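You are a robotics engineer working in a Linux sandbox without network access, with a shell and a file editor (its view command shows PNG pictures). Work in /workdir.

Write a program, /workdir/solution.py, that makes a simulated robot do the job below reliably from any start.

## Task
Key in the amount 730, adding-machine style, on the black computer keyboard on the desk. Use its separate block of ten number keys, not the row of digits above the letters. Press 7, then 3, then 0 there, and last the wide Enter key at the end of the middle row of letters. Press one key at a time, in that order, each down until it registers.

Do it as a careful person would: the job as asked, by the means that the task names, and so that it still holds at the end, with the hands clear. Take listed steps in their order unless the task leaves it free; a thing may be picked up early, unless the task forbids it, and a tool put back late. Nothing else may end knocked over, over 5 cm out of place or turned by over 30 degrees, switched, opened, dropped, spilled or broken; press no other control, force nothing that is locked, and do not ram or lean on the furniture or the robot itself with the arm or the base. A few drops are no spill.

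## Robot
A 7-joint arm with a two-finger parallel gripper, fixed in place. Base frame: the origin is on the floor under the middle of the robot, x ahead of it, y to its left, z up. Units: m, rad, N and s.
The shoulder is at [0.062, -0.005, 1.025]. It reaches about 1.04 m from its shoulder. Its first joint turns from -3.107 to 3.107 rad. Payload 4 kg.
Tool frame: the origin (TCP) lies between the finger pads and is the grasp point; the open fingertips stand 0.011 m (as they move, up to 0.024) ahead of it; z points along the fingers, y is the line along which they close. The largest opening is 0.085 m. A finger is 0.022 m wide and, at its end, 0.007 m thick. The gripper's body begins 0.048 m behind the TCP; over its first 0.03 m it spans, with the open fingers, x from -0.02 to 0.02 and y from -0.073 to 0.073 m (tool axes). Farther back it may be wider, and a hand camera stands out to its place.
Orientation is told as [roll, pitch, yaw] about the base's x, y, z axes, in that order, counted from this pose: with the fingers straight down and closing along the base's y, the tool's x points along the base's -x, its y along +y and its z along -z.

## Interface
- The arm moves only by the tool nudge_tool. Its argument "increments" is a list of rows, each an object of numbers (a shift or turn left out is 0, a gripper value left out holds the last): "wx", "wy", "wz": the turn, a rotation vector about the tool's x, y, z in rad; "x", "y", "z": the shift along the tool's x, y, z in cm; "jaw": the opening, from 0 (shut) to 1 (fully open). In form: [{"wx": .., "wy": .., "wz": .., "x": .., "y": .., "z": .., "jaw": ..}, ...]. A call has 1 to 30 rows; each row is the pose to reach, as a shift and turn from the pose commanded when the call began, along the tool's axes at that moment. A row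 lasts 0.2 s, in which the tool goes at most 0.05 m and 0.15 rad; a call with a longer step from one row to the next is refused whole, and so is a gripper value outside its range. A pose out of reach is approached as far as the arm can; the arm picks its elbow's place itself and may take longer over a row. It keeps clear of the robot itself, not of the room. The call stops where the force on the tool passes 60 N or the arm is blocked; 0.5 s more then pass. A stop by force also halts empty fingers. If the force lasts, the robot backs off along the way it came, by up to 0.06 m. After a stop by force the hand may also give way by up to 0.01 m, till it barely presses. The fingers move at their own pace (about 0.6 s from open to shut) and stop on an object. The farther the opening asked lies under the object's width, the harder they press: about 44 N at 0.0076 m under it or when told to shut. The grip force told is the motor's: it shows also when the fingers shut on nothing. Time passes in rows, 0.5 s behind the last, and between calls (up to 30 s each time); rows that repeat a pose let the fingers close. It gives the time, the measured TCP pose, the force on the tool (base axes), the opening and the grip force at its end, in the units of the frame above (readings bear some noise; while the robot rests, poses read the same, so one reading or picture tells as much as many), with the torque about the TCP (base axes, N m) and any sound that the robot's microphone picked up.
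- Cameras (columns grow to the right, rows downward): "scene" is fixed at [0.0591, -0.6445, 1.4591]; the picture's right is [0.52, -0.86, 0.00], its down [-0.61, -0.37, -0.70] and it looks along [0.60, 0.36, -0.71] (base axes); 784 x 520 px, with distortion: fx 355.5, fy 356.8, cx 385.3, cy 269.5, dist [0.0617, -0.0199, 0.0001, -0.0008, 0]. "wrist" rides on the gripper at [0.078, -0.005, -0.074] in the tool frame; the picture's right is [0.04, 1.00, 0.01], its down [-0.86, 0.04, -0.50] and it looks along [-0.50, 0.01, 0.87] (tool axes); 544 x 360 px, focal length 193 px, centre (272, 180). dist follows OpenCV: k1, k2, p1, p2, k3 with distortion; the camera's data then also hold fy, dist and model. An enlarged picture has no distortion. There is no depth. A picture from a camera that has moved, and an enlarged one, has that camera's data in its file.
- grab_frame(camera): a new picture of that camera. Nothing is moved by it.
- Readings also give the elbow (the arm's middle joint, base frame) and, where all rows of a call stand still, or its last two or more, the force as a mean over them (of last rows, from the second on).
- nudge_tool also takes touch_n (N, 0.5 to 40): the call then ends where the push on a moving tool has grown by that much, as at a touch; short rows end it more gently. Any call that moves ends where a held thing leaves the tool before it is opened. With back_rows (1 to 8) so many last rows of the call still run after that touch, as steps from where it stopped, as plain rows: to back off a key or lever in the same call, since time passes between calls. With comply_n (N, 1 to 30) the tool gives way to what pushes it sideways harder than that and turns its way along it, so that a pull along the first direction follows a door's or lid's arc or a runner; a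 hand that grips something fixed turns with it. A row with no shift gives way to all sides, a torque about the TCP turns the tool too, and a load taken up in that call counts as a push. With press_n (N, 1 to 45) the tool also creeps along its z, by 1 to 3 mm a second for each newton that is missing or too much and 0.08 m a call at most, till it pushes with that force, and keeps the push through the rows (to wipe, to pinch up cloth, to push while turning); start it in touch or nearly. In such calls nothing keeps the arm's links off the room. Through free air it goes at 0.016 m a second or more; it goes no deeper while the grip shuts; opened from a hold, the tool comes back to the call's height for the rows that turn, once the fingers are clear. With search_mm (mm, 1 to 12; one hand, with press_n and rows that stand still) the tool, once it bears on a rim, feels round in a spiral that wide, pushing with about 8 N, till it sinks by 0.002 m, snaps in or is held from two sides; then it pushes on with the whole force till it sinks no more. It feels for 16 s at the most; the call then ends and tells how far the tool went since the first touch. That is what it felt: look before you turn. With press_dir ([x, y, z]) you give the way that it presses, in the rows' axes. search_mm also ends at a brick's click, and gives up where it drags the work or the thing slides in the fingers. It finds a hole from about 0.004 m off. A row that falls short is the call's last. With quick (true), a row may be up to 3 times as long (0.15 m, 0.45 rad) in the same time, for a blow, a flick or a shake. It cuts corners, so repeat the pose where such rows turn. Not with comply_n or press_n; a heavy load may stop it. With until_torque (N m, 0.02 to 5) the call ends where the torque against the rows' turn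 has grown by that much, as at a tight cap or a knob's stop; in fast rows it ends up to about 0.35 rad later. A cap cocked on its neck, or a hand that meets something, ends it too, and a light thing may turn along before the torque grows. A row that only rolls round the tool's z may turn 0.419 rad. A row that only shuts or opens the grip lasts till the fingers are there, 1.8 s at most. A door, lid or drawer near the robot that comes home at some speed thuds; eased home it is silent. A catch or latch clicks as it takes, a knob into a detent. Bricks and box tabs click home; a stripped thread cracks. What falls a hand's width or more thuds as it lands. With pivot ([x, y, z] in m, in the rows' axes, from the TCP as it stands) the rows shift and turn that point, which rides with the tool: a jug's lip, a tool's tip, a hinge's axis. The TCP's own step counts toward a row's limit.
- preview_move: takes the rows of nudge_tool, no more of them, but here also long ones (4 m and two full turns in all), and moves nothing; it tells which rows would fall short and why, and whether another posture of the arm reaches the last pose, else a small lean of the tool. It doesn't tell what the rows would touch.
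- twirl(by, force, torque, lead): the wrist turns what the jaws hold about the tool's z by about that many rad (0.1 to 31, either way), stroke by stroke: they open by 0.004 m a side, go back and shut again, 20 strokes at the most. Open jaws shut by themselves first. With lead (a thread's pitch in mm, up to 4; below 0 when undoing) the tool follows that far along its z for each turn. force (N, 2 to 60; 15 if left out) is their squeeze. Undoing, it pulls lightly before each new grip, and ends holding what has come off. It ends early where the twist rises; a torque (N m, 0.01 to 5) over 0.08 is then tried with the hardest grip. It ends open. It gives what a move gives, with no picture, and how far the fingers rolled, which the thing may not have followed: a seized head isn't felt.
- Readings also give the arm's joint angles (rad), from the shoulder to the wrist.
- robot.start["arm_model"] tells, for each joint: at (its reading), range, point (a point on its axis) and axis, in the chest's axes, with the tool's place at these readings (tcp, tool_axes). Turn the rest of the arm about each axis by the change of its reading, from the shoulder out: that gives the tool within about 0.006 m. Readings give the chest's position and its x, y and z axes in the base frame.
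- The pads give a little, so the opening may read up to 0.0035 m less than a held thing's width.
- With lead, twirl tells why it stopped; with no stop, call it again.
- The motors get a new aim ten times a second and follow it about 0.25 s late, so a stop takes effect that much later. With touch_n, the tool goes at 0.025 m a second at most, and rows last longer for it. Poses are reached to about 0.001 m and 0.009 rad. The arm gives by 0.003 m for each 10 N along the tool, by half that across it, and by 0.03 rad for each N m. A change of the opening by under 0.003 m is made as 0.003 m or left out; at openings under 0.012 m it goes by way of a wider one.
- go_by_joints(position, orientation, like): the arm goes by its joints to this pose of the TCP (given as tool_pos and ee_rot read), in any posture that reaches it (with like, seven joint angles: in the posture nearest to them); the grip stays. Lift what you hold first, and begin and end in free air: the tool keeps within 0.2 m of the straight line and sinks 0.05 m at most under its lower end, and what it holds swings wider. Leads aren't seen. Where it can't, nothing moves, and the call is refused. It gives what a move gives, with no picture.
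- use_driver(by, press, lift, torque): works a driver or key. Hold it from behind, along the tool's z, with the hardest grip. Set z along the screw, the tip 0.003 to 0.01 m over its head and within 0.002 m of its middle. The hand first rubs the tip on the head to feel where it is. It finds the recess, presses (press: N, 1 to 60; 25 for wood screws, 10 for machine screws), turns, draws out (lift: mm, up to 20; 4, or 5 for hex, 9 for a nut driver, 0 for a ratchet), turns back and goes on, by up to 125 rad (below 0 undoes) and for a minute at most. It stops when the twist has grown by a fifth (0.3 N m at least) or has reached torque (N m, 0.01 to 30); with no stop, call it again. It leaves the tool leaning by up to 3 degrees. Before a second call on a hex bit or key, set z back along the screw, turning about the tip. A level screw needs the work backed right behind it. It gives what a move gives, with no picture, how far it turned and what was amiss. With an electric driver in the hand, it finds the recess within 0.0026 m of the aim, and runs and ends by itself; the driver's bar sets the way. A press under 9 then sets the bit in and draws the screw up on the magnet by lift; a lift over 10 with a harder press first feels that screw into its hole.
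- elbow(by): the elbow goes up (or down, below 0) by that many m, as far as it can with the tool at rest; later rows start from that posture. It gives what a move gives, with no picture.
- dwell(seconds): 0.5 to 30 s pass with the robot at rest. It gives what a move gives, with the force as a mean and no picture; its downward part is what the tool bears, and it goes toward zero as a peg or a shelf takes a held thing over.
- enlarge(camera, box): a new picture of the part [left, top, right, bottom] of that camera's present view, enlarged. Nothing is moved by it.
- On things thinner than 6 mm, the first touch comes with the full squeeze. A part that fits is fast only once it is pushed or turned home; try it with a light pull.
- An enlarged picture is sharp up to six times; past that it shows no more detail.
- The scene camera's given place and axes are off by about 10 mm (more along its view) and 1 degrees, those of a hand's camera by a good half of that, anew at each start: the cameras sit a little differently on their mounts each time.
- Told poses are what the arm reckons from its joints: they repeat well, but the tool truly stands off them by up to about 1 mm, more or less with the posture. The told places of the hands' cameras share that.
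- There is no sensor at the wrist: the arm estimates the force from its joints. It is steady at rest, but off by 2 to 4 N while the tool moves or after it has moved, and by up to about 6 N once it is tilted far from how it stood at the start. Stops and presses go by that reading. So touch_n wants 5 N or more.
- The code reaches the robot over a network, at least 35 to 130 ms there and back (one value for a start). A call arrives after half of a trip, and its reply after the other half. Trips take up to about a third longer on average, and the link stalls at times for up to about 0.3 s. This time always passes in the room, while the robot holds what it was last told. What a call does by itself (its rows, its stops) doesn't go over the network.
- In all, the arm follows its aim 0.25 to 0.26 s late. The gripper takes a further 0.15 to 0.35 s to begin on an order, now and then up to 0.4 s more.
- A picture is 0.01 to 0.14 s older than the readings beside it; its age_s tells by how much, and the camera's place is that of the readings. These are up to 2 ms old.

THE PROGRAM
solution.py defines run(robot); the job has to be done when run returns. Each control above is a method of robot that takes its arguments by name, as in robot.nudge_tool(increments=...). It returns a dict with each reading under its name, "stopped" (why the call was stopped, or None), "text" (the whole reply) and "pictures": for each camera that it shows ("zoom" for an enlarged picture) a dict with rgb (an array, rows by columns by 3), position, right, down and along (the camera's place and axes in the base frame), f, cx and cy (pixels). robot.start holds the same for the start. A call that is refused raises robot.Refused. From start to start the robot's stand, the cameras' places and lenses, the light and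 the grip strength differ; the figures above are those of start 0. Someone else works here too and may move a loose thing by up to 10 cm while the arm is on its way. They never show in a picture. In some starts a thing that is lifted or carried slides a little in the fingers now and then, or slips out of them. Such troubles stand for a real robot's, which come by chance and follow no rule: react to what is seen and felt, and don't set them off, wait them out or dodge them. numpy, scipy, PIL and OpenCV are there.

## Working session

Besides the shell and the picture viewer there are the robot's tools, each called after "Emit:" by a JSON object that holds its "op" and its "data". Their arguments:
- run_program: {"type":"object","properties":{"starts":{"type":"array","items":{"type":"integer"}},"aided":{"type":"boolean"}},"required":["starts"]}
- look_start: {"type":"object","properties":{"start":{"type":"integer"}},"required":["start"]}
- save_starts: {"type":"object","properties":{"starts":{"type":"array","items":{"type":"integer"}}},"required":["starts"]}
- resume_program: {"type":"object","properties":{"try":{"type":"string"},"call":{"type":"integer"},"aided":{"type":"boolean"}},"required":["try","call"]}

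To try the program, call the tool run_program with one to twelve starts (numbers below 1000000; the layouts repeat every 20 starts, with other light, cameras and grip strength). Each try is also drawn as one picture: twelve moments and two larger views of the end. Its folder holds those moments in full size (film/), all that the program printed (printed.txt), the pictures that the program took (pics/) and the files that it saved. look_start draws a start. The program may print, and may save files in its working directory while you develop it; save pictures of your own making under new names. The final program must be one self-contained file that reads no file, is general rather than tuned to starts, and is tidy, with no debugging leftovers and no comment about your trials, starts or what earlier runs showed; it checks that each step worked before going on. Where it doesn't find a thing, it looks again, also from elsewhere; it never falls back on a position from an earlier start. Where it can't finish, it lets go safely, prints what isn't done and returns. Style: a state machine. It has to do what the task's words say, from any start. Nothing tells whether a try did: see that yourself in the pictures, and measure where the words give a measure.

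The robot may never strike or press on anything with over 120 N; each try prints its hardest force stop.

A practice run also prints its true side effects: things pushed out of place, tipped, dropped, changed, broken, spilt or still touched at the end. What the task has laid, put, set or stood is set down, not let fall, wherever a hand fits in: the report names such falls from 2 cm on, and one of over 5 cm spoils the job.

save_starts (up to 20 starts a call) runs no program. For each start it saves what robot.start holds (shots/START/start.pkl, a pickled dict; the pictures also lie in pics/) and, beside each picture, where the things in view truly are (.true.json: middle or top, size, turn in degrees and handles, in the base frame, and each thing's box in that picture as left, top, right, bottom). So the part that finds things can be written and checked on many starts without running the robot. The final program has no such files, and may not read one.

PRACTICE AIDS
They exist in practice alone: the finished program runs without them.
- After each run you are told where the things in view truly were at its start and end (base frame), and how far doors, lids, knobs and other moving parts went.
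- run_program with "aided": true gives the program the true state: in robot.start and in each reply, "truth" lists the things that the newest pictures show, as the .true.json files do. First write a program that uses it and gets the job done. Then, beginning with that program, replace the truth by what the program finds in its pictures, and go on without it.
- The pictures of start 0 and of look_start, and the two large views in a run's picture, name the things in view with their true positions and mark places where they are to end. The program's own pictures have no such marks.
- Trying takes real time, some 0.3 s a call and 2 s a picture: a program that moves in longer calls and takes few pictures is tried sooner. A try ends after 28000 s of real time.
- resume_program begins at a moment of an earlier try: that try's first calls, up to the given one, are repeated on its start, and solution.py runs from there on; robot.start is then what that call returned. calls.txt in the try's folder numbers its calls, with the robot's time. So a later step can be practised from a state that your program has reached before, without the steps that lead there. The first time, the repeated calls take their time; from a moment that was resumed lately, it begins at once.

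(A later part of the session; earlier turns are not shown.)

View /workdir/pics/m_wrist0.png

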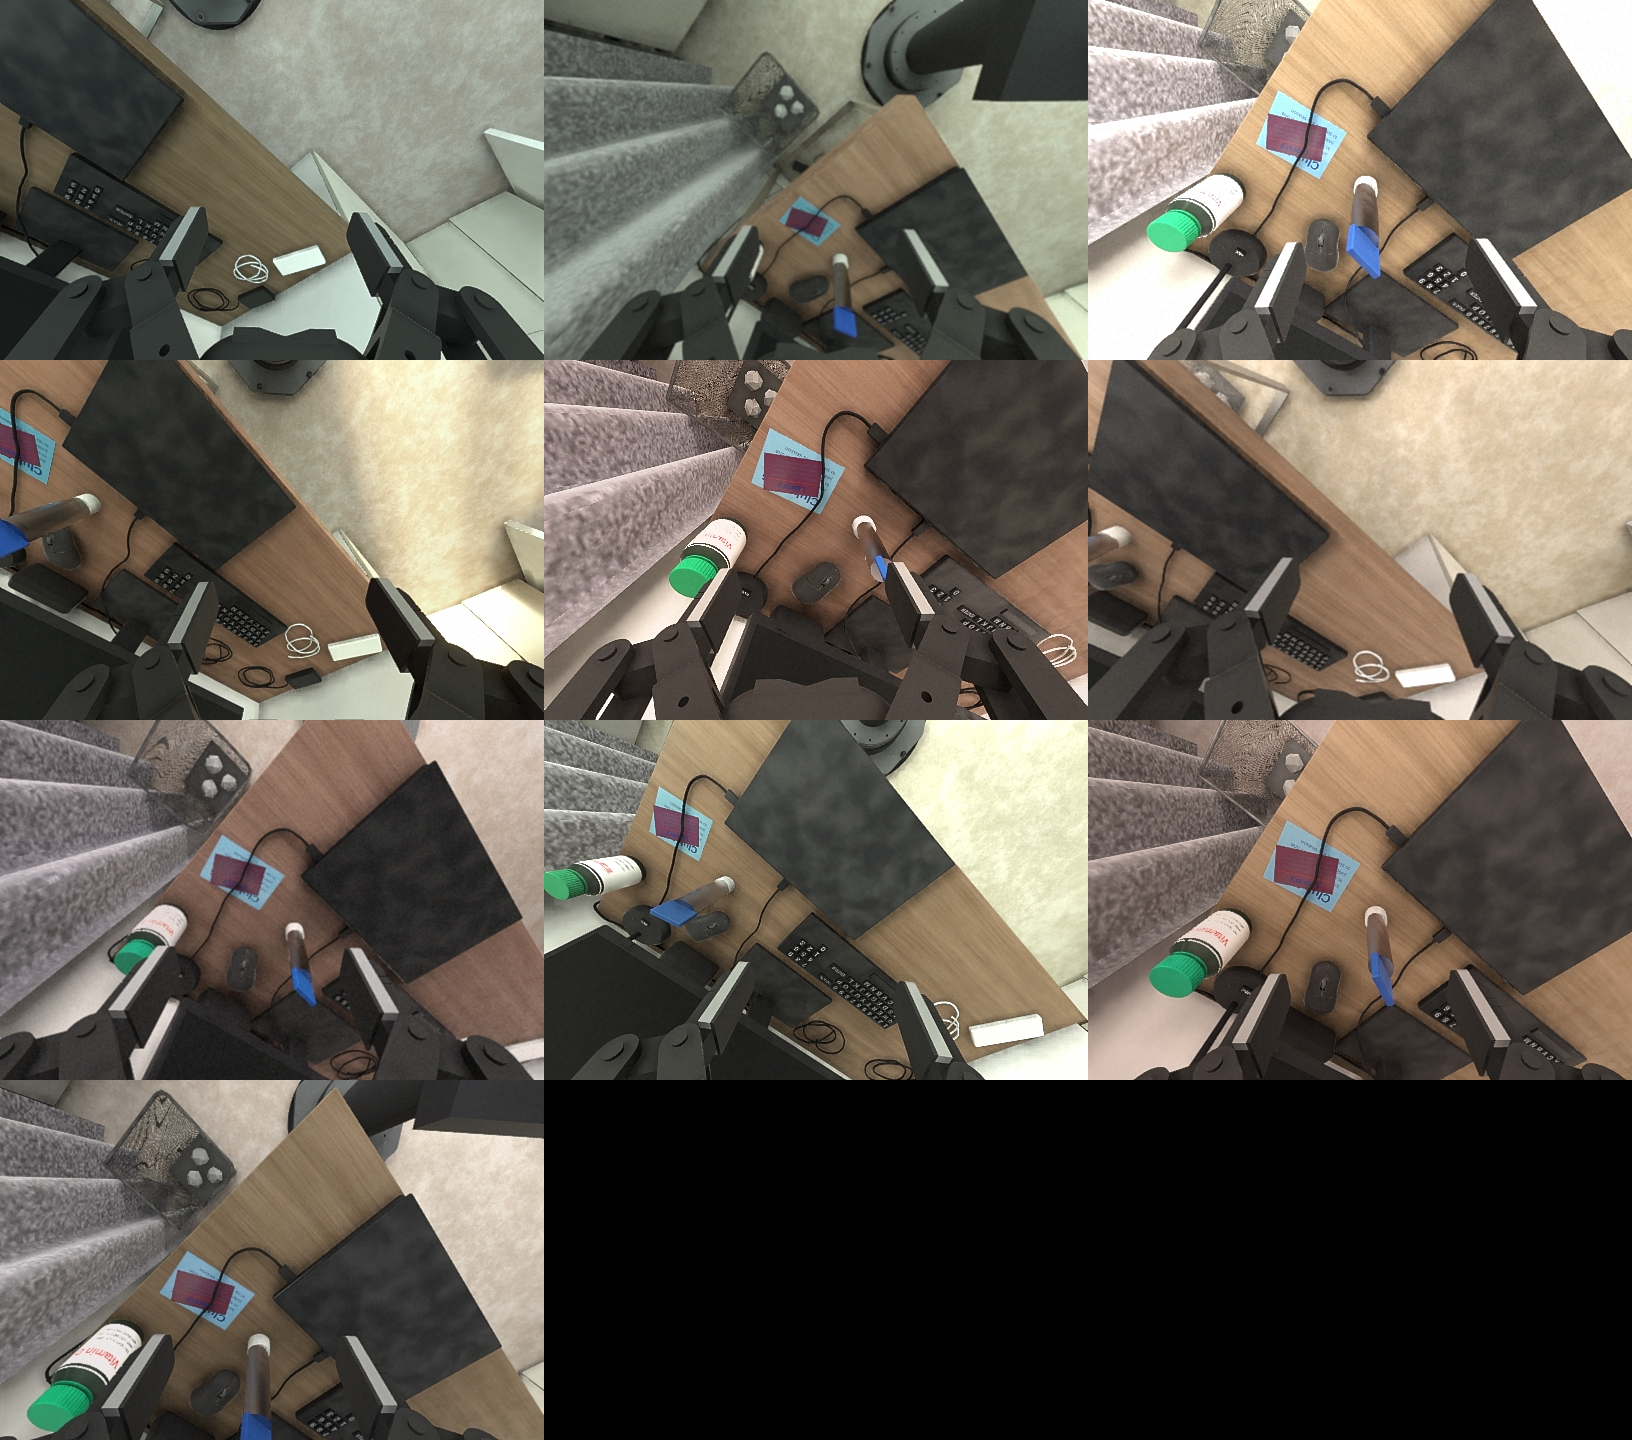

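```bash
cd /workdir; cat > tr.py <<'E'
import pickle,json,numpy as np
np.set_printoptions(precision=3,suppress=True,linewidth=200)
def nm(n): return n.replace('computer ','').replace('number pad ','').replace(' key','')
def load(s):
    d=pickle.load(open(f'shots/{s}/start.pkl','rb'))
    T={}
    for c in ('scene','wrist'):
        t=json.load(open(f'shots/{s}/pics/000_{c}.true.json'))['things']
        for x in t: T[nm(x['name'])]=x
    return d,T
E
python3 -c "
from tr import *
for s in range(20):
    d,T=load(s)
    p=d['pictures']['scene']; w=d['pictures']['wrist']
    c={k:np.array(v.get('centre',v.get('top',[0,0,0]))) for k,v in T.items()}
    print(s,'tool',np.array(d['tool_pos']),'7',c.get('7'),'3',c.get('3'),'0',c.get('0'),'ent',c.get('enter'),'cam',p['position'],p['f'],w['f'], 'dist' in w, 'dist' in p)
    print('    ',list(T), d['joint angles'])
d,T=load(3)
for k,v in T.items(): print(v)
"
```

```text
0 tool [0.47  0.274 1.029] 7 [ 0.678 -0.142  0.757] 3 [ 0.619 -0.146  0.757] 0 [ 0.63  -0.101  0.757] ent [ 0.69  -0.064  0.757] cam [ 0.059 -0.644  1.459] 355.5 193.2 False True
     ['7', '3', '0', 'enter', 'space'] [0.412, 0.475, -0.288, 1.312, 0.133, 1.374, 2.445]
1 tool [ 0.228 -0.399  1.   ] 7 [ 0.722 -0.237  0.76 ] 3 [ 0.663 -0.234  0.76 ] 0 [ 0.68 -0.19  0.76] ent [ 0.744 -0.161  0.76 ] cam [0.06  0.489 1.31 ] 416.2 190.7 False True
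     ['7', '3', '0', 'enter', 'microphone lead plug', 'library card', 'club pass', 'microphone lead', 'lid', 'cream tube', 'vitamin bottle', 'monitor power', 'cream tube cap', 'microphone', 'display cable plug', 'laptop lid'] [-1.155, 0.337, 0.026, 1.599, -0.009, 1.206, -1.958]
2 tool [ 0.401 -0.294  0.99 ] 7 [ 0.694 -0.183  0.769] 3 [ 0.635 -0.185  0.769] 0 [ 0.649 -0.14   0.769] ent [ 0.711 -0.106  0.769] cam [0.054 0.639 1.312] 350.2 219.4 False True
     ['7', '3', '0', 'enter', 'cream tube', 'microphone lead plug', 'cream tube cap', 'club pass', 'microphone lead', 'library card', 'display cable plug', 'lid', 'laptop lid', 'laptop', 'microphone', 'mouse'] [-0.6, 0.384, 0.166, 1.567, -0.066, 1.196, -2.361]
3 tool [ 0.459 -0.012  1.034] 7 [ 0.697 -0.275  0.761] 3 [ 0.638 -0.271  0.761] 0 [ 0.656 -0.227  0.761] ent [ 0.721 -0.2    0.761] cam [ 0.052 -0.64   1.463] 405.7 193.8 False True
     ['7', '3', '0', 'enter', 'laptop lid', 'laptop', 'display cable plug', '2', '1', 'cream tube', 'm', 'space', 'l', '5', '4', '6'] [-0.813, 0.461, -1.162, 1.6, 0.428, 1.368, 2.742]
4 tool [ 0.457 -0.295  0.982] 7 [ 0.725 -0.072  0.765] 3 [ 0.666 -0.079  0.765] 0 [ 0.675 -0.033  0.765] ent [0.733 0.007 0.765] cam [0.053 0.482 1.469] 391.8 206.6 False True
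     ['7', '3', '0', 'enter', 'cream tube', 'monitor power', 'lid', 'microphone lead', 'club pass', 'library card', 'microphone', 'cream tube cap', 'vitamin bottle', 'microphone lead plug', 'mouse', 'display cable plug'] [-0.478, 0.492, 0.262, 1.429, -0.131, 1.237, -2.388]
5 tool [0.4   0.166 0.972] 7 [ 0.727 -0.165  0.763] 3 [ 0.668 -0.169  0.763] 0 [ 0.68  -0.124  0.763] ent [ 0.74  -0.087  0.763] cam [0.233 0.646 1.47 ] 361.2 198.0 False True
     ['7', '3', '0', 'enter', 'laptop lid', 'laptop'] [-0.058, 0.316, -0.656, 1.81, 0.215, 1.087, 2.466]
6 tool [ 0.37  -0.351  1.01 ] 7 None 3 None 0 None ent [ 0.721 -0.088  0.762] cam [0.223 0.638 1.307] 299.6 212.4 False True
     ['enter', 'cream tube', 'lid', 'monitor power', 'microphone lead plug', 'club pass', 'library card', 'microphone lead', 'microphone', 'cream tube cap', 'vitamin bottle', 'display cable plug', 'mouse', 'laptop lid', 'laptop', 'display cable'] [-0.827, 0.408, 0.037, 1.457, -0.016, 1.276, -2.276]
7 tool [ 0.533 -0.108  1.009] 7 [ 0.746 -0.147  0.753] 3 [ 0.687 -0.155  0.753] 0 [ 0.696 -0.109  0.753] ent [ 0.754 -0.069  0.753] cam [ 0.23  -0.644  1.296] 334.6 181.2 False True
     ['7', '3', '0', 'enter', 'laptop lid', 'laptop', 'display cable plug', 'cream tube', '2', '1', '6', '5', '4', '9', '8', 'microphone lead plug'] [0.227, 0.508, 0.74, 1.419, -0.344, 1.346, -2.615]
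8 tool [ 0.432 -0.269  0.951] 7 [ 0.722 -0.118  0.755] 3 [ 0.663 -0.121  0.755] 0 [ 0.676 -0.076  0.755] ent [ 0.737 -0.04   0.755] cam [0.401 0.635 1.304] 328.2 214.8 False True
     ['7', '3', '0', 'enter', 'cream tube', 'monitor power', 'cream tube cap', 'microphone lead plug', 'club pass', 'microphone lead', 'library card', 'lid', 'display cable plug', 'microphone', 'vitamin bottle', 'mouse'] [-0.428, 0.447, 0.295, 1.614, -0.141, 1.103, -2.381]
9 tool [ 0.323 -0.342  0.942] 7 [ 0.707 -0.201  0.752] 3 [ 0.648 -0.202  0.752] 0 [ 0.662 -0.157  0.752] ent [ 0.724 -0.123  0.752] cam [0.048 0.49  1.454] 298.1 208.8 False True
     ['7', '3', '0', 'enter', 'microphone lead plug', 'cream tube', 'club pass', 'library card', 'microphone lead', 'cream tube cap', 'lid', 'display cable plug', 'vitamin bottle', 'laptop lid', 'laptop', 'microphone'] [-0.904, 0.394, 0.019, 1.717, -0.009, 1.03, -2.213]
10 tool [ 0.519 -0.031  1.04 ] 7 [ 0.694 -0.227  0.753] 3 [ 0.634 -0.226  0.753] 0 [ 0.65  -0.182  0.753] ent [ 0.713 -0.151  0.753] cam [0.224 0.635 1.305] 364.9 205.3 False True
     ['7', '3', '0', 'enter', 'laptop lid', 'laptop', '1', '2', 'display cable plug', 'm', 'l', '4', '5', '6', 'k', 'n'] [-0.773, 0.853, -1.576, 1.391, 0.862, 1.691, 2.475]
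11 tool [ 0.375 -0.252  1.012] 7 [ 0.764 -0.108  0.763] 3 [ 0.704 -0.113  0.763] 0 [ 0.716 -0.068  0.763] ent [ 0.775 -0.03   0.763] cam [0.394 0.639 1.467] 337.5 217.4 False True
     ['7', '3', '0', 'enter', 'microphone lead plug', 'cream tube', 'club pass', 'library card', 'microphone lead', 'lid', 'cream tube cap', 'monitor power', 'laptop lid', 'display cable plug', 'laptop', 'vitamin bottle'] [-0.456, 0.262, 0.284, 1.676, -0.077, 1.216, -2.382]
12 tool [ 0.461 -0.288  1.032] 7 [ 0.714 -0.196  0.761] 3 [ 0.654 -0.193  0.761] 0 [ 0.671 -0.149  0.761] ent [ 0.735 -0.119  0.761] cam [0.047 0.639 1.463] 299.5 193.9 False True
     ['7', '3', '0', 'enter', 'cream tube', 'monitor power', 'cream tube cap', 'lid', 'microphone', 'microphone lead plug', 'display cable plug', 'microphone lead', 'club pass', 'library card', 'mouse', 'laptop lid'] [-0.365, 0.469, 0.426, 1.323, -0.192, 1.391, -2.358]
13 tool [0.45  0.177 0.981] 7 [ 0.707 -0.232  0.759] 3 [ 0.648 -0.227  0.759] 0 [ 0.666 -0.184  0.759] ent [ 0.731 -0.157  0.759] cam [ 0.23  -0.495  1.301] 322.9 215.8 False True
     ['7', '3', '0', 'enter', 'laptop lid', 'laptop'] [-0.061, 0.435, -0.7, 1.639, 0.298, 1.176, 2.436]
14 tool [0.459 0.023 1.05 ] 7 [ 0.75  -0.096  0.766] 3 [ 0.691 -0.101  0.766] 0 [ 0.702 -0.055  0.766] ent [ 0.761 -0.018  0.766] cam [0.228 0.643 1.468] 336.3 221.5 False True
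     ['7', '3', '0', 'enter', 'laptop lid', 'laptop', 'cream tube', 'display cable plug', 'microphone lead plug', '2', '1', 'cream tube cap', '6', '5', '4', '9'] [-0.787, 0.784, -1.686, 1.559, 0.784, 1.66, 2.279]
15 tool [ 0.291 -0.456  0.973] 7 [ 0.705 -0.189  0.759] 3 [ 0.646 -0.187  0.759] 0 [ 0.662 -0.143  0.759] ent [ 0.725 -0.113  0.759] cam [0.062 0.64  1.312] 340.8 178.1 False True
     ['7', '3', '0', 'enter', 'lid', 'library card', 'cream tube', 'vitamin bottle', 'club pass', 'microphone lead', 'monitor power', 'microphone', 'microphone lead plug', 'cream tube cap', 'mouse', 'display cable plug'] [-0.885, 0.545, 0.368, 1.388, -0.199, 1.244, -1.873]
16 tool [ 0.324 -0.394  1.042] 7 [ 0.712 -0.226  0.761] 3 [ 0.653 -0.22   0.761] 0 [ 0.672 -0.177  0.761] ent [ 0.737 -0.151  0.761] cam [0.062 0.492 1.47 ] 382.6 181.6 False True
     ['7', '3', '0', 'enter', 'lid', 'cream tube', 'monitor power', 'library card', 'club pass', 'microphone', 'microphone lead', 'microphone lead plug', 'vitamin bottle', 'cream tube cap', 'display cable plug', 'mouse'] [-0.716, 0.415, 0.417, 1.37, -0.168, 1.389, -2.011]
17 tool [0.427 0.284 1.005] 7 [ 0.728 -0.124  0.766] 3 [ 0.669 -0.128  0.766] 0 [ 0.681 -0.082  0.766] ent [ 0.741 -0.045  0.766] cam [ 0.219 -0.487  1.311] 314.0 178.8 False True
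     ['7', '3', '0', 'enter', 'laptop lid', 'laptop'] [0.469, 0.422, -0.281, 1.475, 0.12, 1.26, 2.381]
18 tool [ 0.527 -0.135  0.959] 7 [ 0.742 -0.118  0.764] 3 [ 0.683 -0.122  0.764] 0 [ 0.695 -0.077  0.764] ent [ 0.754 -0.04   0.764] cam [0.232 0.493 1.47 ] 397.8 201.1 False True
     ['7', '3', '0', 'enter', 'cream tube', 'display cable plug', 'laptop lid', 'laptop', 'cream tube cap', 'microphone lead plug', '6', '2', '5', '9', '1', 'monitor power'] [0.213, 0.576, 0.81, 1.52, -0.429, 1.23, -2.48]
19 tool [ 0.488 -0.239  1.037] 7 [ 0.743 -0.088  0.76 ] 3 [ 0.684 -0.094  0.76 ] 0 [ 0.694 -0.048  0.76 ] ent [ 0.753 -0.01   0.76 ] cam [0.227 0.642 1.462] 380.8 202.3 False True
     ['7', '3', '0', 'enter', 'cream tube', 'monitor power', 'microphone', 'lid', 'cream tube cap', 'microphone lead plug', 'microphone lead', 'club pass', 'library card', 'display cable plug', 'mouse', 'vitamin bottle'] [-0.119, 0.485, 0.653, 1.33, -0.29, 1.421, -2.386]
{'name': 'computer number pad 7 key', 'centre': [0.697, -0.275, 0.761], 'handles': [[0.697, -0.275, 0.764]], 'moves': 'slides', 'axis': [0.0, 0.0, -1.0], 'now': -0.0, 'shut_open': [0.0, 0.003], 'box': [168, 226, 178, 234]}
{'name': 'computer number pad 3 key', 'centre': [0.638, -0.271, 0.761], 'handles': [[0.638, -0.271, 0.764]], 'moves': 'slides', 'axis': [0.0, 0.0, -1.0], 'now': -0.0, 'shut_open': [0.0, 0.003], 'box': [162, 206, 173, 214]}
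{'name': 'computer number pad 0 key', 'centre': [0.656, -0.227, 0.761], 'handles': [[0.656, -0.227, 0.764]], 'moves': 'slides', 'axis': [0.0, 0.0, -1.0], 'now': -0.0, 'shut_open': [0.0, 0.003], 'box': [183, 212, 193, 220]}
{'name': 'computer enter key', 'centre': [0.721, -0.2, 0.761], 'handles': [[0.721, -0.2, 0.764]], 'moves': 'slides', 'axis': [0.0, 0.0, -1.0], 'now': -0.0, 'shut_open': [0.0, 0.003]}
{'name': 'laptop lid', 'centre': [0.441, -0.174, 0.762], 'handles': [[0.373, -0.087, 0.762]], 'moves': 'turns', 'axis': [0.79, 0.62, 0.0], 'pivot': [0.511, -0.262, 0.762], 'now': -0.0, 'shut_open': [0.0, 112.0], 'box': [62, 0, 296, 210]}
{'name': 'laptop', 'centre': [0.443, -0.177, 0.75], 'size': [0.33, 0.225, 0.013], 'yaw': -142.0, 'tilt': 0, 'foot_top_z': [0.744, 0.757]}
{'name': 'display cable plug', 'centre': [0.505, -0.288, 0.75], 'size': [0.016, 0.026, 0.008], 'yaw': -142.0, 'tilt': 0, 'foot_top_z': [0.746, 0.754], 'box': [133, 148, 146, 160]}
{'name': 'computer number pad 2 key', 'centre': [0.654, -0.257, 0.761], 'handles': [[0.654, -0.257, 0.764]], 'moves': 'slides', 'axis': [0.0, 0.0, -1.0], 'now': -0.0, 'shut_open': [0.0, 0.003], 'box': [171, 212, 181, 220]}
{'name': 'computer number pad 1 key', 'centre': [0.67, -0.243, 0.761], 'handles': [[0.67, -0.243, 0.764]], 'moves': 'slides', 'axis': [0.0, 0.0, -1.0], 'now': -0.0, 'shut_open': [0.0, 0.003], 'box': [178, 217, 188, 225]}
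{'name': 'cream tube', 'centre': [0.483, -0.383, 0.838], 'size': [0.045, 0.031, 0.142], 'yaw': -159.0, 'tilt': 0, 'foot_top_z': [0.767, 0.909], 'box': [0, 138, 90, 198]}
{'name': 'computer m key', 'centre': [0.762, -0.138, 0.761], 'handles': [[0.762, -0.138, 0.764]], 'moves': 'slides', 'axis': [0.0, 0.0, -1.0], 'now': -0.0, 'shut_open': [0.0, 0.003], 'box': [230, 245, 238, 252]}
{'name': 'computer space key', 'centre': [0.783, -0.088, 0.761], 'handles': [[0.783, -0.088, 0.764]], 'moves': 'slides', 'axis': [0.0, 0.0, -1.0], 'now': -0.0, 'shut_open': [0.0, 0.003], 'box': [235, 239, 272, 267]}
{'name': 'computer l key', 'centre': [0.75, -0.176, 0.761], 'handles': [[0.75, -0.176, 0.764]], 'moves': 'slides', 'axis': [0.0, 0.0, -1.0], 'now': -0.0, 'shut_open': [0.0, 0.003]}
{'name': 'computer number pad 5 key', 'centre': [0.667, -0.273, 0.761], 'handles': [[0.667, -0.273, 0.764]], 'moves': 'slides', 'axis': [0.0, 0.0, -1.0], 'now': -0.0, 'shut_open': [0.0, 0.003], 'box': [165, 216, 175, 225]}
{'name': 'computer number pad 4 key', 'centre': [0.683, -0.259, 0.761], 'handles': [[0.683, -0.259, 0.764]], 'moves': 'slides', 'axis': [0.0, 0.0, -1.0], 'now': -0.0, 'shut_open': [0.0, 0.003], 'box': [173, 221, 183, 230]}
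{'name': 'computer number pad 6 key', 'centre': [0.651, -0.287, 0.761], 'handles': [[0.651, -0.287, 0.764]], 'moves': 'slides', 'axis': [0.0, 0.0, -1.0], 'now': -0.0, 'shut_open': [0.0, 0.003], 'box': [157, 211, 167, 219]}
```

```bash
cd /workdir; cat > solution.py <<'E'
import numpy as np, pickle
from scipy.spatial.transform import Rotation as Rot
R0=np.diag([-1.,1.,-1.])
def rot(rpy): return Rot.from_euler('xyz',rpy).as_matrix()@R0
class A:
    def __init__(s,r): s.r=r; s.last=r.start
    def pose(s): return np.array(s.last['tool_pos']),rot(s.last['ee_rot'])
    def go(s,p,R,jaw=None):
        p0,Ra=s.pose()
        d=Ra.T@(p-p0); w=Rot.from_matrix(Ra.T@R).as_rotvec()
        n=max(1,int(np.ceil(max(np.linalg.norm(d)/0.03,np.linalg.norm(w)/0.1))))
        rows=[]
        for i in list(range(1,n+1))+[n,n]:
            f=i/n
            row=dict(zip(('x','y','z','wx','wy','wz'),map(float,list(d*100*f)+list(w*f))))
            if jaw is not None: row['jaw']=jaw
            rows.append(row)
        s.last=s.r.nudge_tool(increments=rows)
        print(s.last['text']); print('pics',list(s.last.get('pictures',{})), 'want',p)
        return s.last
def run(robot):
    a=A(robot); log=[]
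    T={t['name']:np.array(t['centre']) for t in robot.start['truth'] if 'centre' in t}
    k7=T['computer number pad 7 key']; k0=T['computer number pad 0 key']
    v=(k7-k0); v/=np.linalg.norm(v); u=np.array([v[1],-v[0],0]); yaw=np.arctan2(v[1],v[0]); z=np.array([0,0,1.])
    def shot(box=None):
        r=robot.grab_frame(camera='wrist') if box is None else robot.enlarge(camera='wrist',box=box)
        print(r['text'], {k:(v if k!='rgb' else v.shape) for p in r['pictures'].values() for k,v in p.items()})
        log.append((a.last,r))
    a.go(np.array([.45,0,1.05]),rot([0,0,0]),0.)
    shot()
    a.go(k0-0.06*u-0.03*v+0.2*z,rot([0,0,yaw]))
    shot()
    a.go(k7-0.1*u+0.15*z,rot([0,0,yaw]))
    shot(); shot([100,60,444,290])
    a.go(k7+0.06*z,rot([0,0,yaw]))
    shot(); shot([172,120,372,252]); 
    r=robot.enlarge(camera='scene',box=[280,130,520,290])
    pickle.dump(log,open('log.pkl','wb'))
E
```

```text
(no output)
```

Emit:
{"op": "run_program", "data": {"starts": [0], "aided": true}}

```text
start 0: the program ran to its end; ended at 10 s after 11 calls; force stops 0; side effects: none; picture: runs/003_start0/film.png
truly, at the start (base frame, m): computer number pad 7 key middle [0.678, -0.142, 0.757], slid to -0.0 (shut 0.0, open 0.003); computer number pad 3 key middle [0.619, -0.146, 0.757], slid to -0.0 (shut 0.0, open 0.003); computer number pad 0 key middle [0.63, -0.101, 0.757], slid to -0.0 (shut 0.0, open 0.003); computer enter key middle [0.69, -0.064, 0.757], slid to -0.0 (shut 0.0, open 0.003); computer space key middle [0.735, 0.056, 0.757], slid to -0.0 (shut 0.0, open 0.003)
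truly, at the end (base frame, m): computer number pad 7 key middle [0.678, -0.142, 0.757], slid to -0.0 (shut 0.0, open 0.003); computer number pad 3 key middle [0.619, -0.146, 0.757], slid to -0.0 (shut 0.0, open 0.003); computer number pad 0 key middle [0.63, -0.101, 0.757], slid to -0.0 (shut 0.0, open 0.003); computer enter key middle [0.69, -0.064, 0.757], slid to -0.0 (shut 0.0, open 0.003); computer number pad 4 key middle [0.662, -0.128, 0.757], slid to -0.0 (shut 0.0, open 0.003); computer number pad 8 key middle [0.664, -0.158, 0.757], slid to -0.0 (shut 0.0, open 0.003); computer number pad 5 key middle [0.648, -0.144, 0.757], slid to -0.0 (shut 0.0, open 0.003); computer number pad 1 key middle [0.646, -0.115, 0.757], slid to -0.0 (shut 0.0, open 0.003); computer number pad 9 key middle [0.65, -0.174, 0.757], slid to -0.0 (shut 0.0, open 0.003); computer number pad 2 key middle [0.632, -0.13, 0.757], slid to -0.0 (shut 0.0, open 0.003); computer number pad 6 key middle [0.634, -0.16, 0.757], slid to -0.0 (shut 0.0, open 0.003); computer delete key middle [0.72, -0.094, 0.757], slid to -0.0 (shut 0.0, open 0.003); computer p key middle [0.722, -0.06, 0.757], slid to -0.0 (shut 0.0, open 0.003); computer 0 key middle [0.742, -0.069, 0.757], slid to -0.0 (shut 0.0, open 0.003); computer o key middle [0.735, -0.045, 0.757], slid to -0.0 (shut 0.0, open 0.003); computer l key middle [0.715, -0.036, 0.757], slid to -0.0 (shut 0.0, open 0.003)
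truly, parts that move: computer number pad 7 key slides from 0 (shut) to 3 (open) mm: -0 at the start, -0 to -0 on the way, -0 at the end; computer number pad 3 key slides from 0 (shut) to 3 (open) mm: -0 at the start, -0 to -0 on the way, -0 at the end; computer number pad 0 key slides from 0 (shut) to 3 (open) mm: -0 at the start, -0 to -0 on the way, -0 at the end; computer enter key slides from 0 (shut) to 3 (open) mm: -0 at the start, -0 to -0 on the way, -0 at the end; computer space key slides from 0 (shut) to 3 (open) mm: -0 at the start, -0 to -0 on the way, -0 at the end; laptop lid turns from 0 (shut) to 112 (open) degrees: -0 at the start, -0 to -0 on the way, -0 at the end; computer number pad 2 key slides from 0 (shut) to 3 (open) mm: -0 at the start, -0 to -0 on the way, -0 at the end; computer number pad 1 key slides from 0 (shut) to 3 (open) mm: -0 at the start, -0 to -0 on the way, -0 at the end
.0, 1.0, 0.0], [0.0, 0.0, 1.0]]
pics [] want [ 0.64615794 -0.035893    0.957     ]
taken {'position': array([0.5838, 0.0107, 1.0293]), 'right': array([ 0.6228,  0.7821, -0.0177]), 'down': array([ 0.6835, -0.533 ,  0.4985]), 'along': array([ 0.3806, -0.3226, -0.8667]), 'f': 193.2, 'cx': 272.0, 'cy': 180.0, 'age_s': 0.038, 'rgb': (360, 544, 3)}
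clock: 7.6
tool_pos: [0.7431, -0.0653, 0.9078]
ee_rot: [-0.003, -0.002, -0.709]
force: [-1.7, 0.4, 1.2]
mean force: [-1.19, 0.43, 1.08]
ft_torque: [-0.01, -0.35, -0.15]
gripper_width: 0.0
grasp_force: 34.4
joint angles: [-0.126, 1.089, -0.14, 0.501, 0.127, 1.557, 2.492]
elbow: [0.4291, -0.052, 1.2209]
joints allow a turn about the tool's z of: [5.76, -0.524]
chest position: [0.0002, 0.0001, 1.0249]
chest axes: [[1.0, 0.0, 0.0], [0.0, 1.0, 0.0], [0.0, 0.0, 1.0]]
pics [] want [ 0.74294859 -0.06596263  0.907     ]
taken {'position': array([ 0.6805, -0.018 ,  0.9806]), 'right': array([ 0.6226,  0.7824, -0.0146]), 'down': array([ 0.6815, -0.5329,  0.5017]), 'along': array([ 0.3847, -0.3223, -0.865 ]), 'f': 193.2, 'cx': 272.0, 'cy': 180.0, 'age_s': 0.044, 'rgb': (360, 544, 3)}
1.57 times; it has an f, cx and cy of its own {'position': array([ 0.6804, -0.018 ,  0.9806]), 'right': array([ 0.6226,  0.7824, -0.0146]), 'down': array([ 0.6815, -0.5329,  0.5017]), 'along': array([ 0.3847, -0.3223, -0.865 ]), 'f': 302.4, 'cx': 272.0, 'cy': 187.8, 'age_s': 0.034, 'rgb': (360, 544, 3)}
clock: 9.7
tool_pos: [0.6783, -0.142, 0.816]
ee_rot: [0.005, -0.004, -0.709]
force: [-1.5, 1.0, 0.8]
mean force: [-1.64, 0.46, 0.35]
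ft_torque: [-0.16, -0.1, -0.07]
gripper_width: 0.0
grasp_force: 34.1
joint angles: [-0.297, 0.986, -0.161, 1.033, 0.145, 1.126, 2.58]
elbow: [0.393, -0.1079, 1.258]
joints allow a turn about the tool's z of: [6.283, -0.698]
chest position: [0.0002, 0.0001, 1.0249]
chest axes: [[1.0, 0.0, 0.0], [0.0, 1.0, 0.0], [0.0, 0.0, 1.0]]
pics [] want [ 0.678 -0.142  0.817]
taken {'position': array([ 0.6154, -0.0948,  0.889 ]), 'right': array([ 0.6229,  0.7824, -0.0075]), 'down': array([ 0.6782, -0.5351,  0.5037]), 'along': array([ 0.3901, -0.3188, -0.8638]), 'f': 193.2, 'cx': 272.0, 'cy': 180.0, 'age_s': 0.031, 'rgb': (360, 544, 3)}
2.72 times; it has an f, cx and cy of its own {'position': array([ 0.6154, -0.0948,  0.889 ]), 'right': array([ 0.6229,  0.7824, -0.0075]), 'down': array([ 0.6782, -0.5351,  0.5037]), 'along': array([ 0.39  , -0.3188, -0.8638]), 'f': 525.5, 'cx': 272.0, 'cy': 163.7, 'age_s': 0.045, 'rgb': (360, 544, 3)}
```

```bash
cd /workdir; ls -R runs/003_start0; cat runs/003_start0/calls.txt | cut -c1-200; cat > mont.py <<'E'
import sys
from PIL import Image
def mont(files,out,cols=3,size=None):
    ims=[Image.open(f).convert('RGB') for f in files]
    W,H=size or ims[0].size
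    M=Image.new('RGB',(W*cols,H*((len(ims)+cols-1)//cols)))
    for i,im in enumerate(ims): M.paste(im.resize((W,H),Image.LANCZOS),((i%cols)*W,(i//cols)*H))
    M.save(out)
if __name__=='__main__':
    mont(sys.argv[4:],sys.argv[1],int(sys.argv[2]),tuple(map(int,sys.argv[3].split('x'))))
E
python3 mont.py pics/a.png 2 816x540 $(ls runs/003_start0/pics/*.png | grep -v 000_)
```

```text
runs/003_start0:
calls.txt
film
film.png
log.pkl
pics
printed.txt
solution.py

runs/003_start0/film:
00_0s.png
01_0s.png
02_0s.png
03_6s.png
04_6s.png
05_6s.png
06_6s.png
07_6s.png
08_6s.png
09_10s.png
10_10s.png
11_10s.png

runs/003_start0/pics:
000_scene.json
000_scene.png
000_wrist.json
000_wrist.png
002_wrist.json
002_wrist.png
005_wrist.json
005_wrist.png
007_wrist.json
007_wrist.png
008_zoom.json
008_zoom.png
010_wrist.json
010_wrist.png
011_zoom.json
011_zoom.png
012_zoom.json
012_zoom.png
1 3.0 s nudge_tool
2 3.1 s grab_frame
3 5.7 s nudge_tool
4 5.8 s grab_frame
5 7.6 s nudge_tool
6 7.7 s grab_frame
7 7.7 s enlarge
8 9.7 s nudge_tool
9 9.8 s grab_frame
10 9.9 s enlarge
11 10.0 s enlarge
```

View /workdir/pics/a.png

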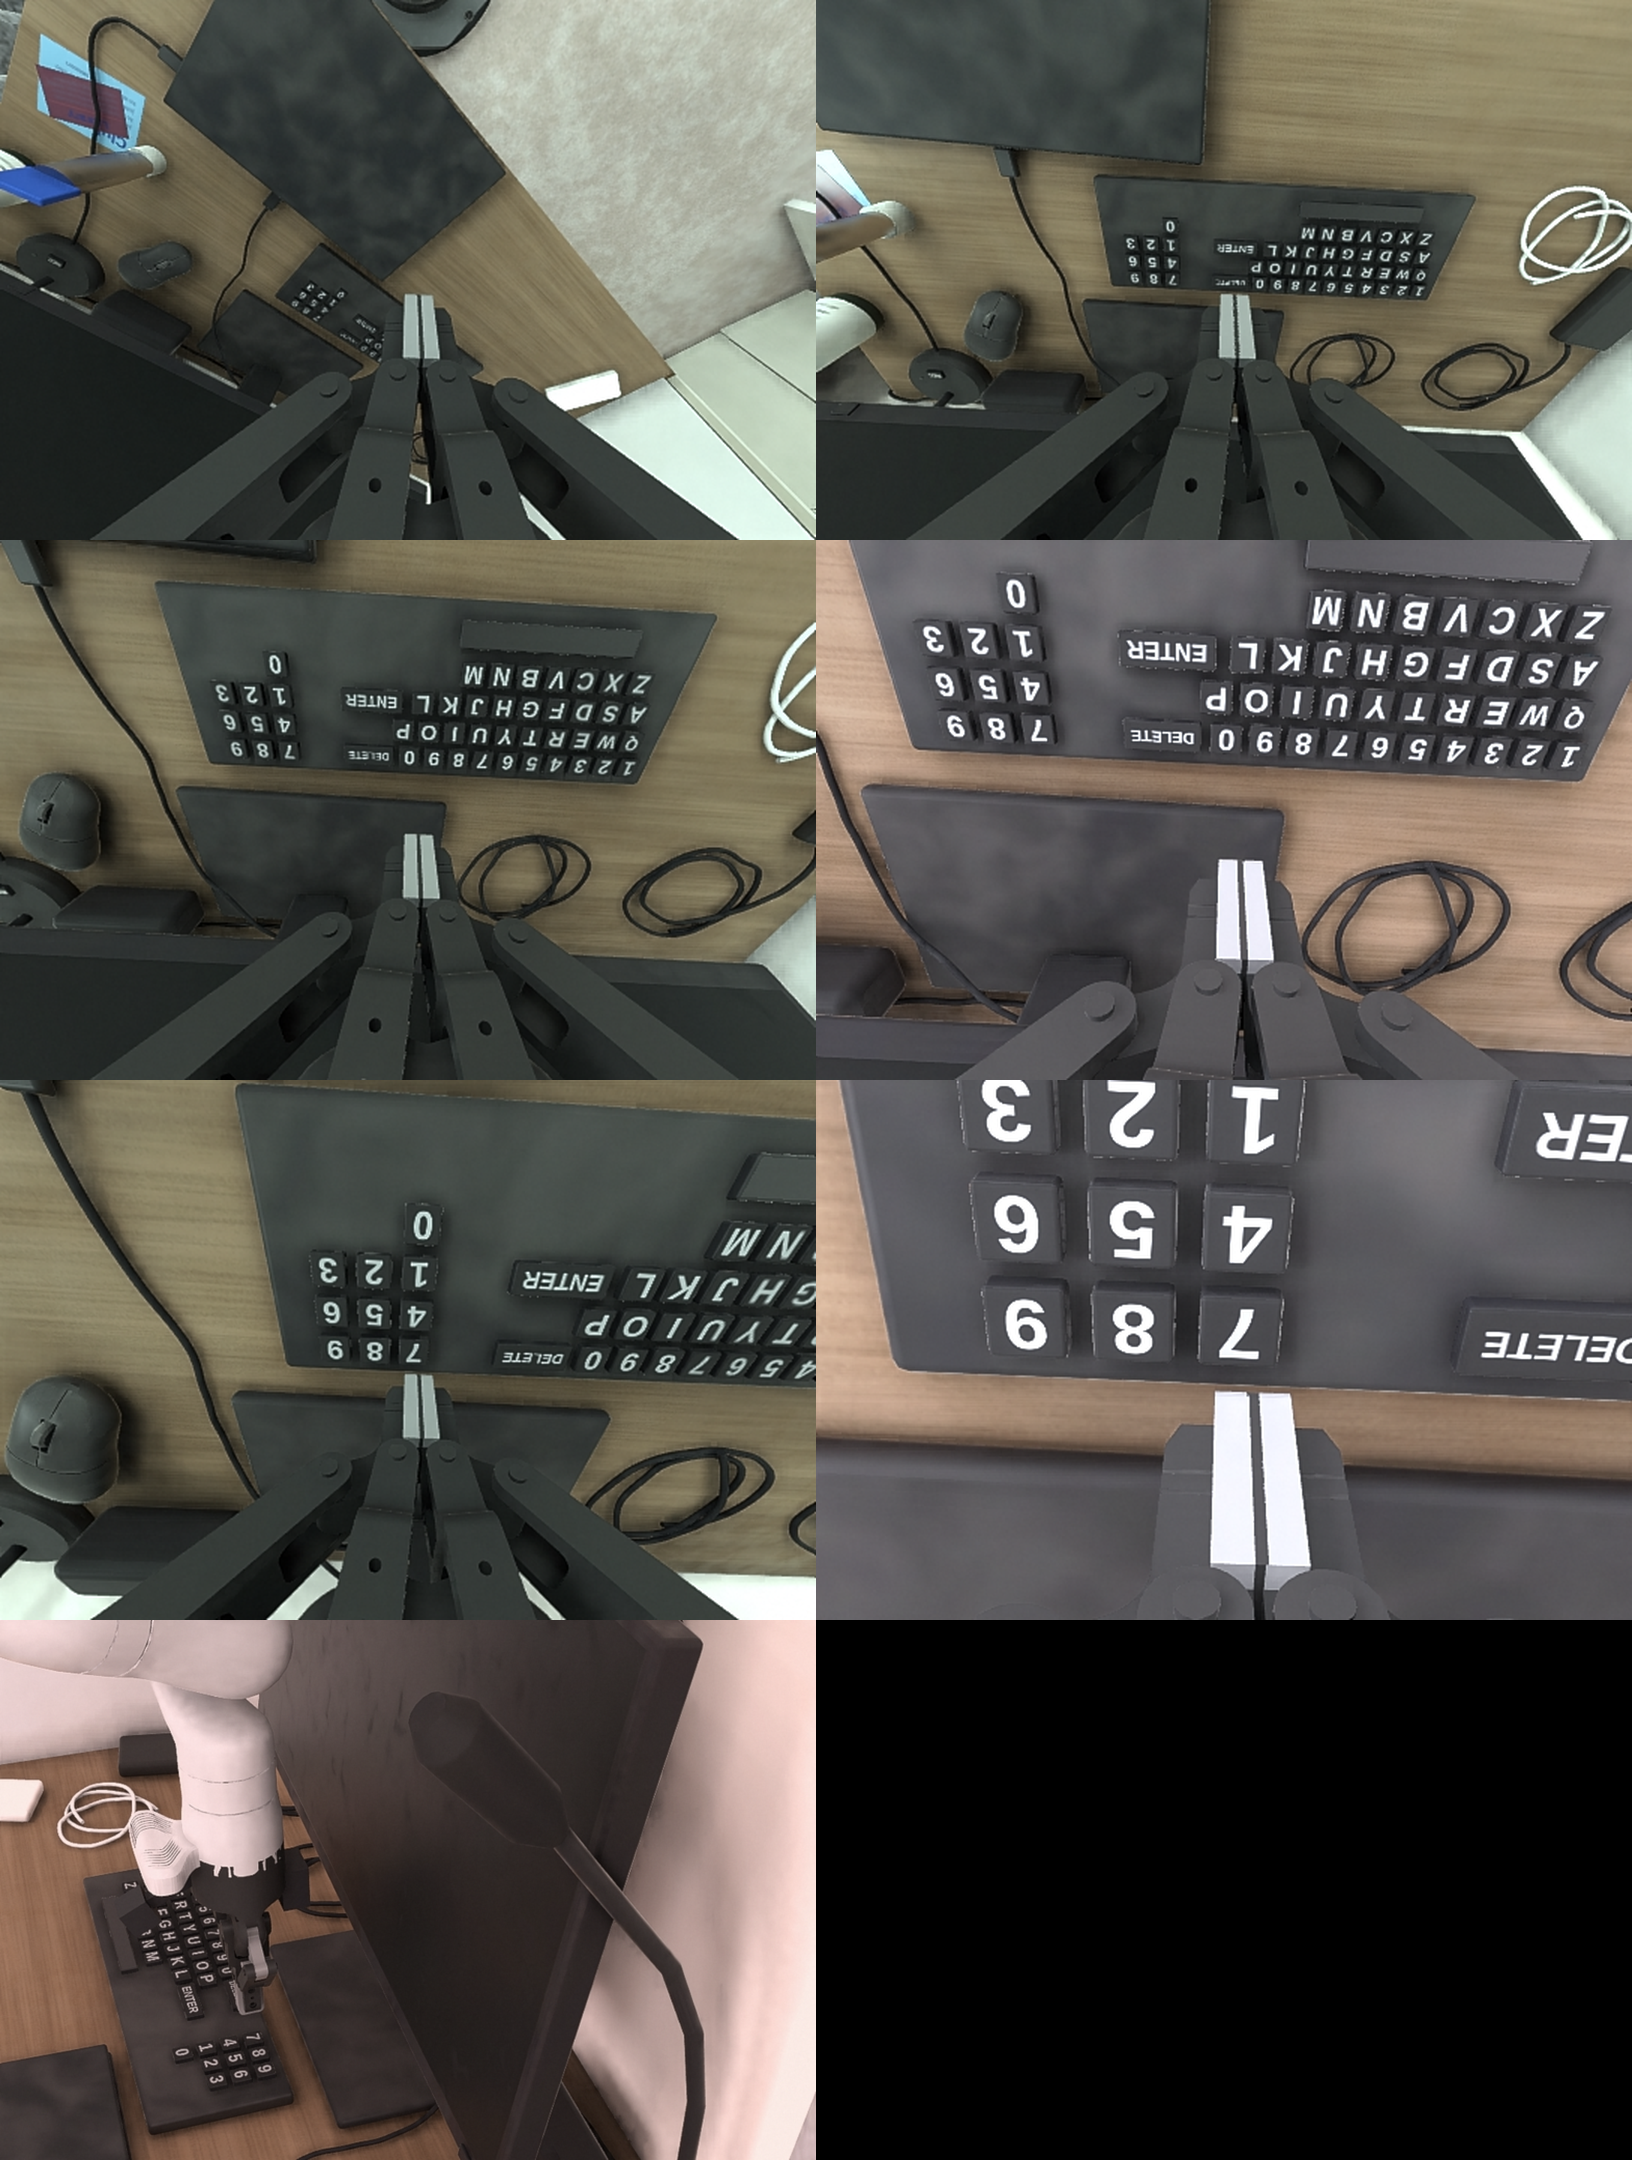

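View /workdir/runs/003_start0/film.png

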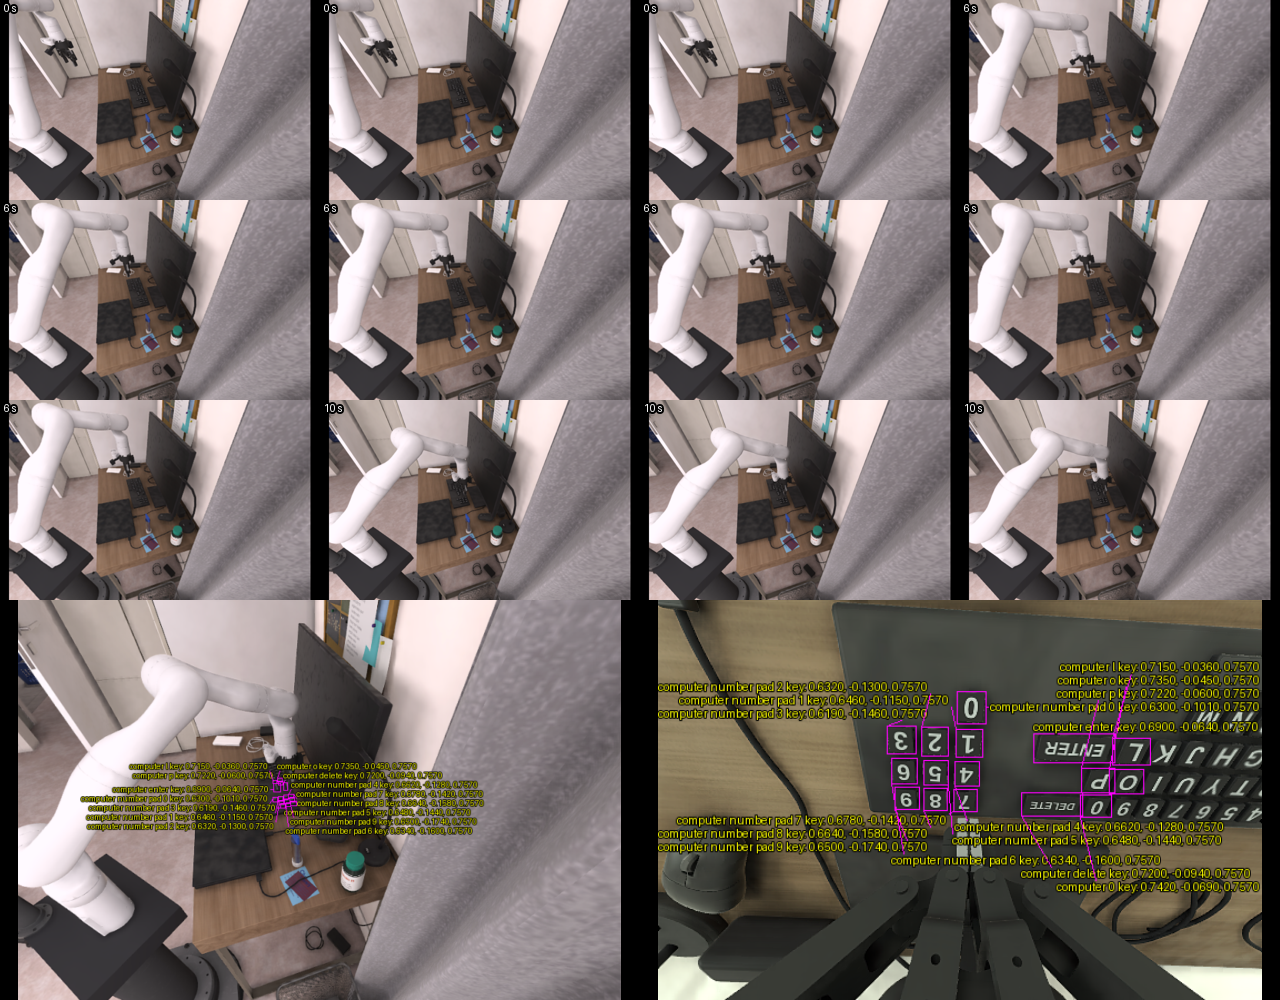

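```bash
cd /workdir; cat > base.py <<'E'
import numpy as np, pickle
from scipy.spatial.transform import Rotation as Rot
R0=np.diag([-1.,1.,-1.])
def rot(rpy): return Rot.from_euler('xyz',rpy).as_matrix()@R0
class A:
    def __init__(s,r): s.r=r; s.last=r.start
    def pose(s): return np.array(s.last['tool_pos']),rot(s.last['ee_rot'])
    def go(s,p,R,jaw=None):
        p0,Ra=s.pose()
        d=Ra.T@(p-p0); w=Rot.from_matrix(Ra.T@R).as_rotvec()
        n=max(1,int(np.ceil(max(np.linalg.norm(d)/0.03,np.linalg.norm(w)/0.1))))
        rows=[]
        for i in list(range(1,n+1))+[n,n]:
            f=i/n
            row=dict(zip(('x','y','z','wx','wy','wz'),map(float,list(d*100*f)+list(w*f))))
            if jaw is not None: row['jaw']=jaw
            rows.append(row)
        s.last=s.r.nudge_tool(increments=rows)
        return s.last
def proj(pic,p):
    d=p-pic['position']; return np.array([pic['cx']+pic['f']*(d@pic['right'])/(d@pic['along']),pic['cy']+pic['f']*(d@pic['down'])/(d@pic['along'])])
E
cat base.py > solution.py; cat >> solution.py <<'E'
def run(robot):
    a=A(robot); log=[]
    T={t['name']:np.array(t['centre']) for t in robot.start['truth'] if 'centre' in t}
    k7=T['computer number pad 7 key']; k0=T['computer number pad 0 key']; k3=T['computer number pad 3 key']; ke=T['computer enter key']
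    v=(k7-k0); v/=np.linalg.norm(v); u=np.array([v[1],-v[0],0]); yaw=np.arctan2(v[1],v[0]); z=np.array([0,0,1.])
    R=rot([0,0,yaw])
    a.go(k0+0.2*z,R,0.)
    a.go(k7+0.034*z+0.004*v-0.002*u,R)
    a.go(k7+0.031*z+0.004*v-0.002*u,R)
    c=proj(robot.start['pictures']['scene'],k7+0.02*z)
    robot.enlarge(camera='scene',box=[int(c[0]-45),int(c[1]-30),int(c[0]+45),int(c[1]+30)])
    for i in range(14):
        r=robot.nudge_tool(increments=[{'z':0.1}]*3)
        g=robot.grab_frame(camera='wrist')
        now={t['name'][9:]:t['now'] for t in g['truth'] if abs(t.get('now',0))>1e-5}
        print(i,round(r['tool_pos'][2]-k7[2],4),r['force'],r.get('mean force'),now,[l for l in r['text'].split('\n') if 'sound' in l or 'hear' in l or 'click' in l], r['stopped'])
        if r['force'][2]>14: break
    print(r['text'], list(r))
    robot.enlarge(camera='scene',box=[int(c[0]-45),int(c[1]-30),int(c[0]+45),int(c[1]+30)])
    robot.enlarge(camera='wrist',box=[212,140,332,220])
    a.last=robot.nudge_tool(increments=[{'z':-2}]*2)
    print(a.last['text'])
    for k,off in ((k3,-0.004*v+0.002*u),(k0,-0.004*v),(ke,-0.002*v)):
        a.go(k+0.045*z+off,R); a.go(k+0.035*z+off,R)
        rows=[{'z':0.1*i} for i in range(1,21)]+[{'z':-0.8},{'z':-1.5}]
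        print(a.last['text'])
        a.last=robot.nudge_tool(increments=rows,touch_n=6,back_rows=2)
        print(a.last['text'], a.last['stopped'])
    a.go(k0+0.15*z,R)
E
```

```text
(no output)
```

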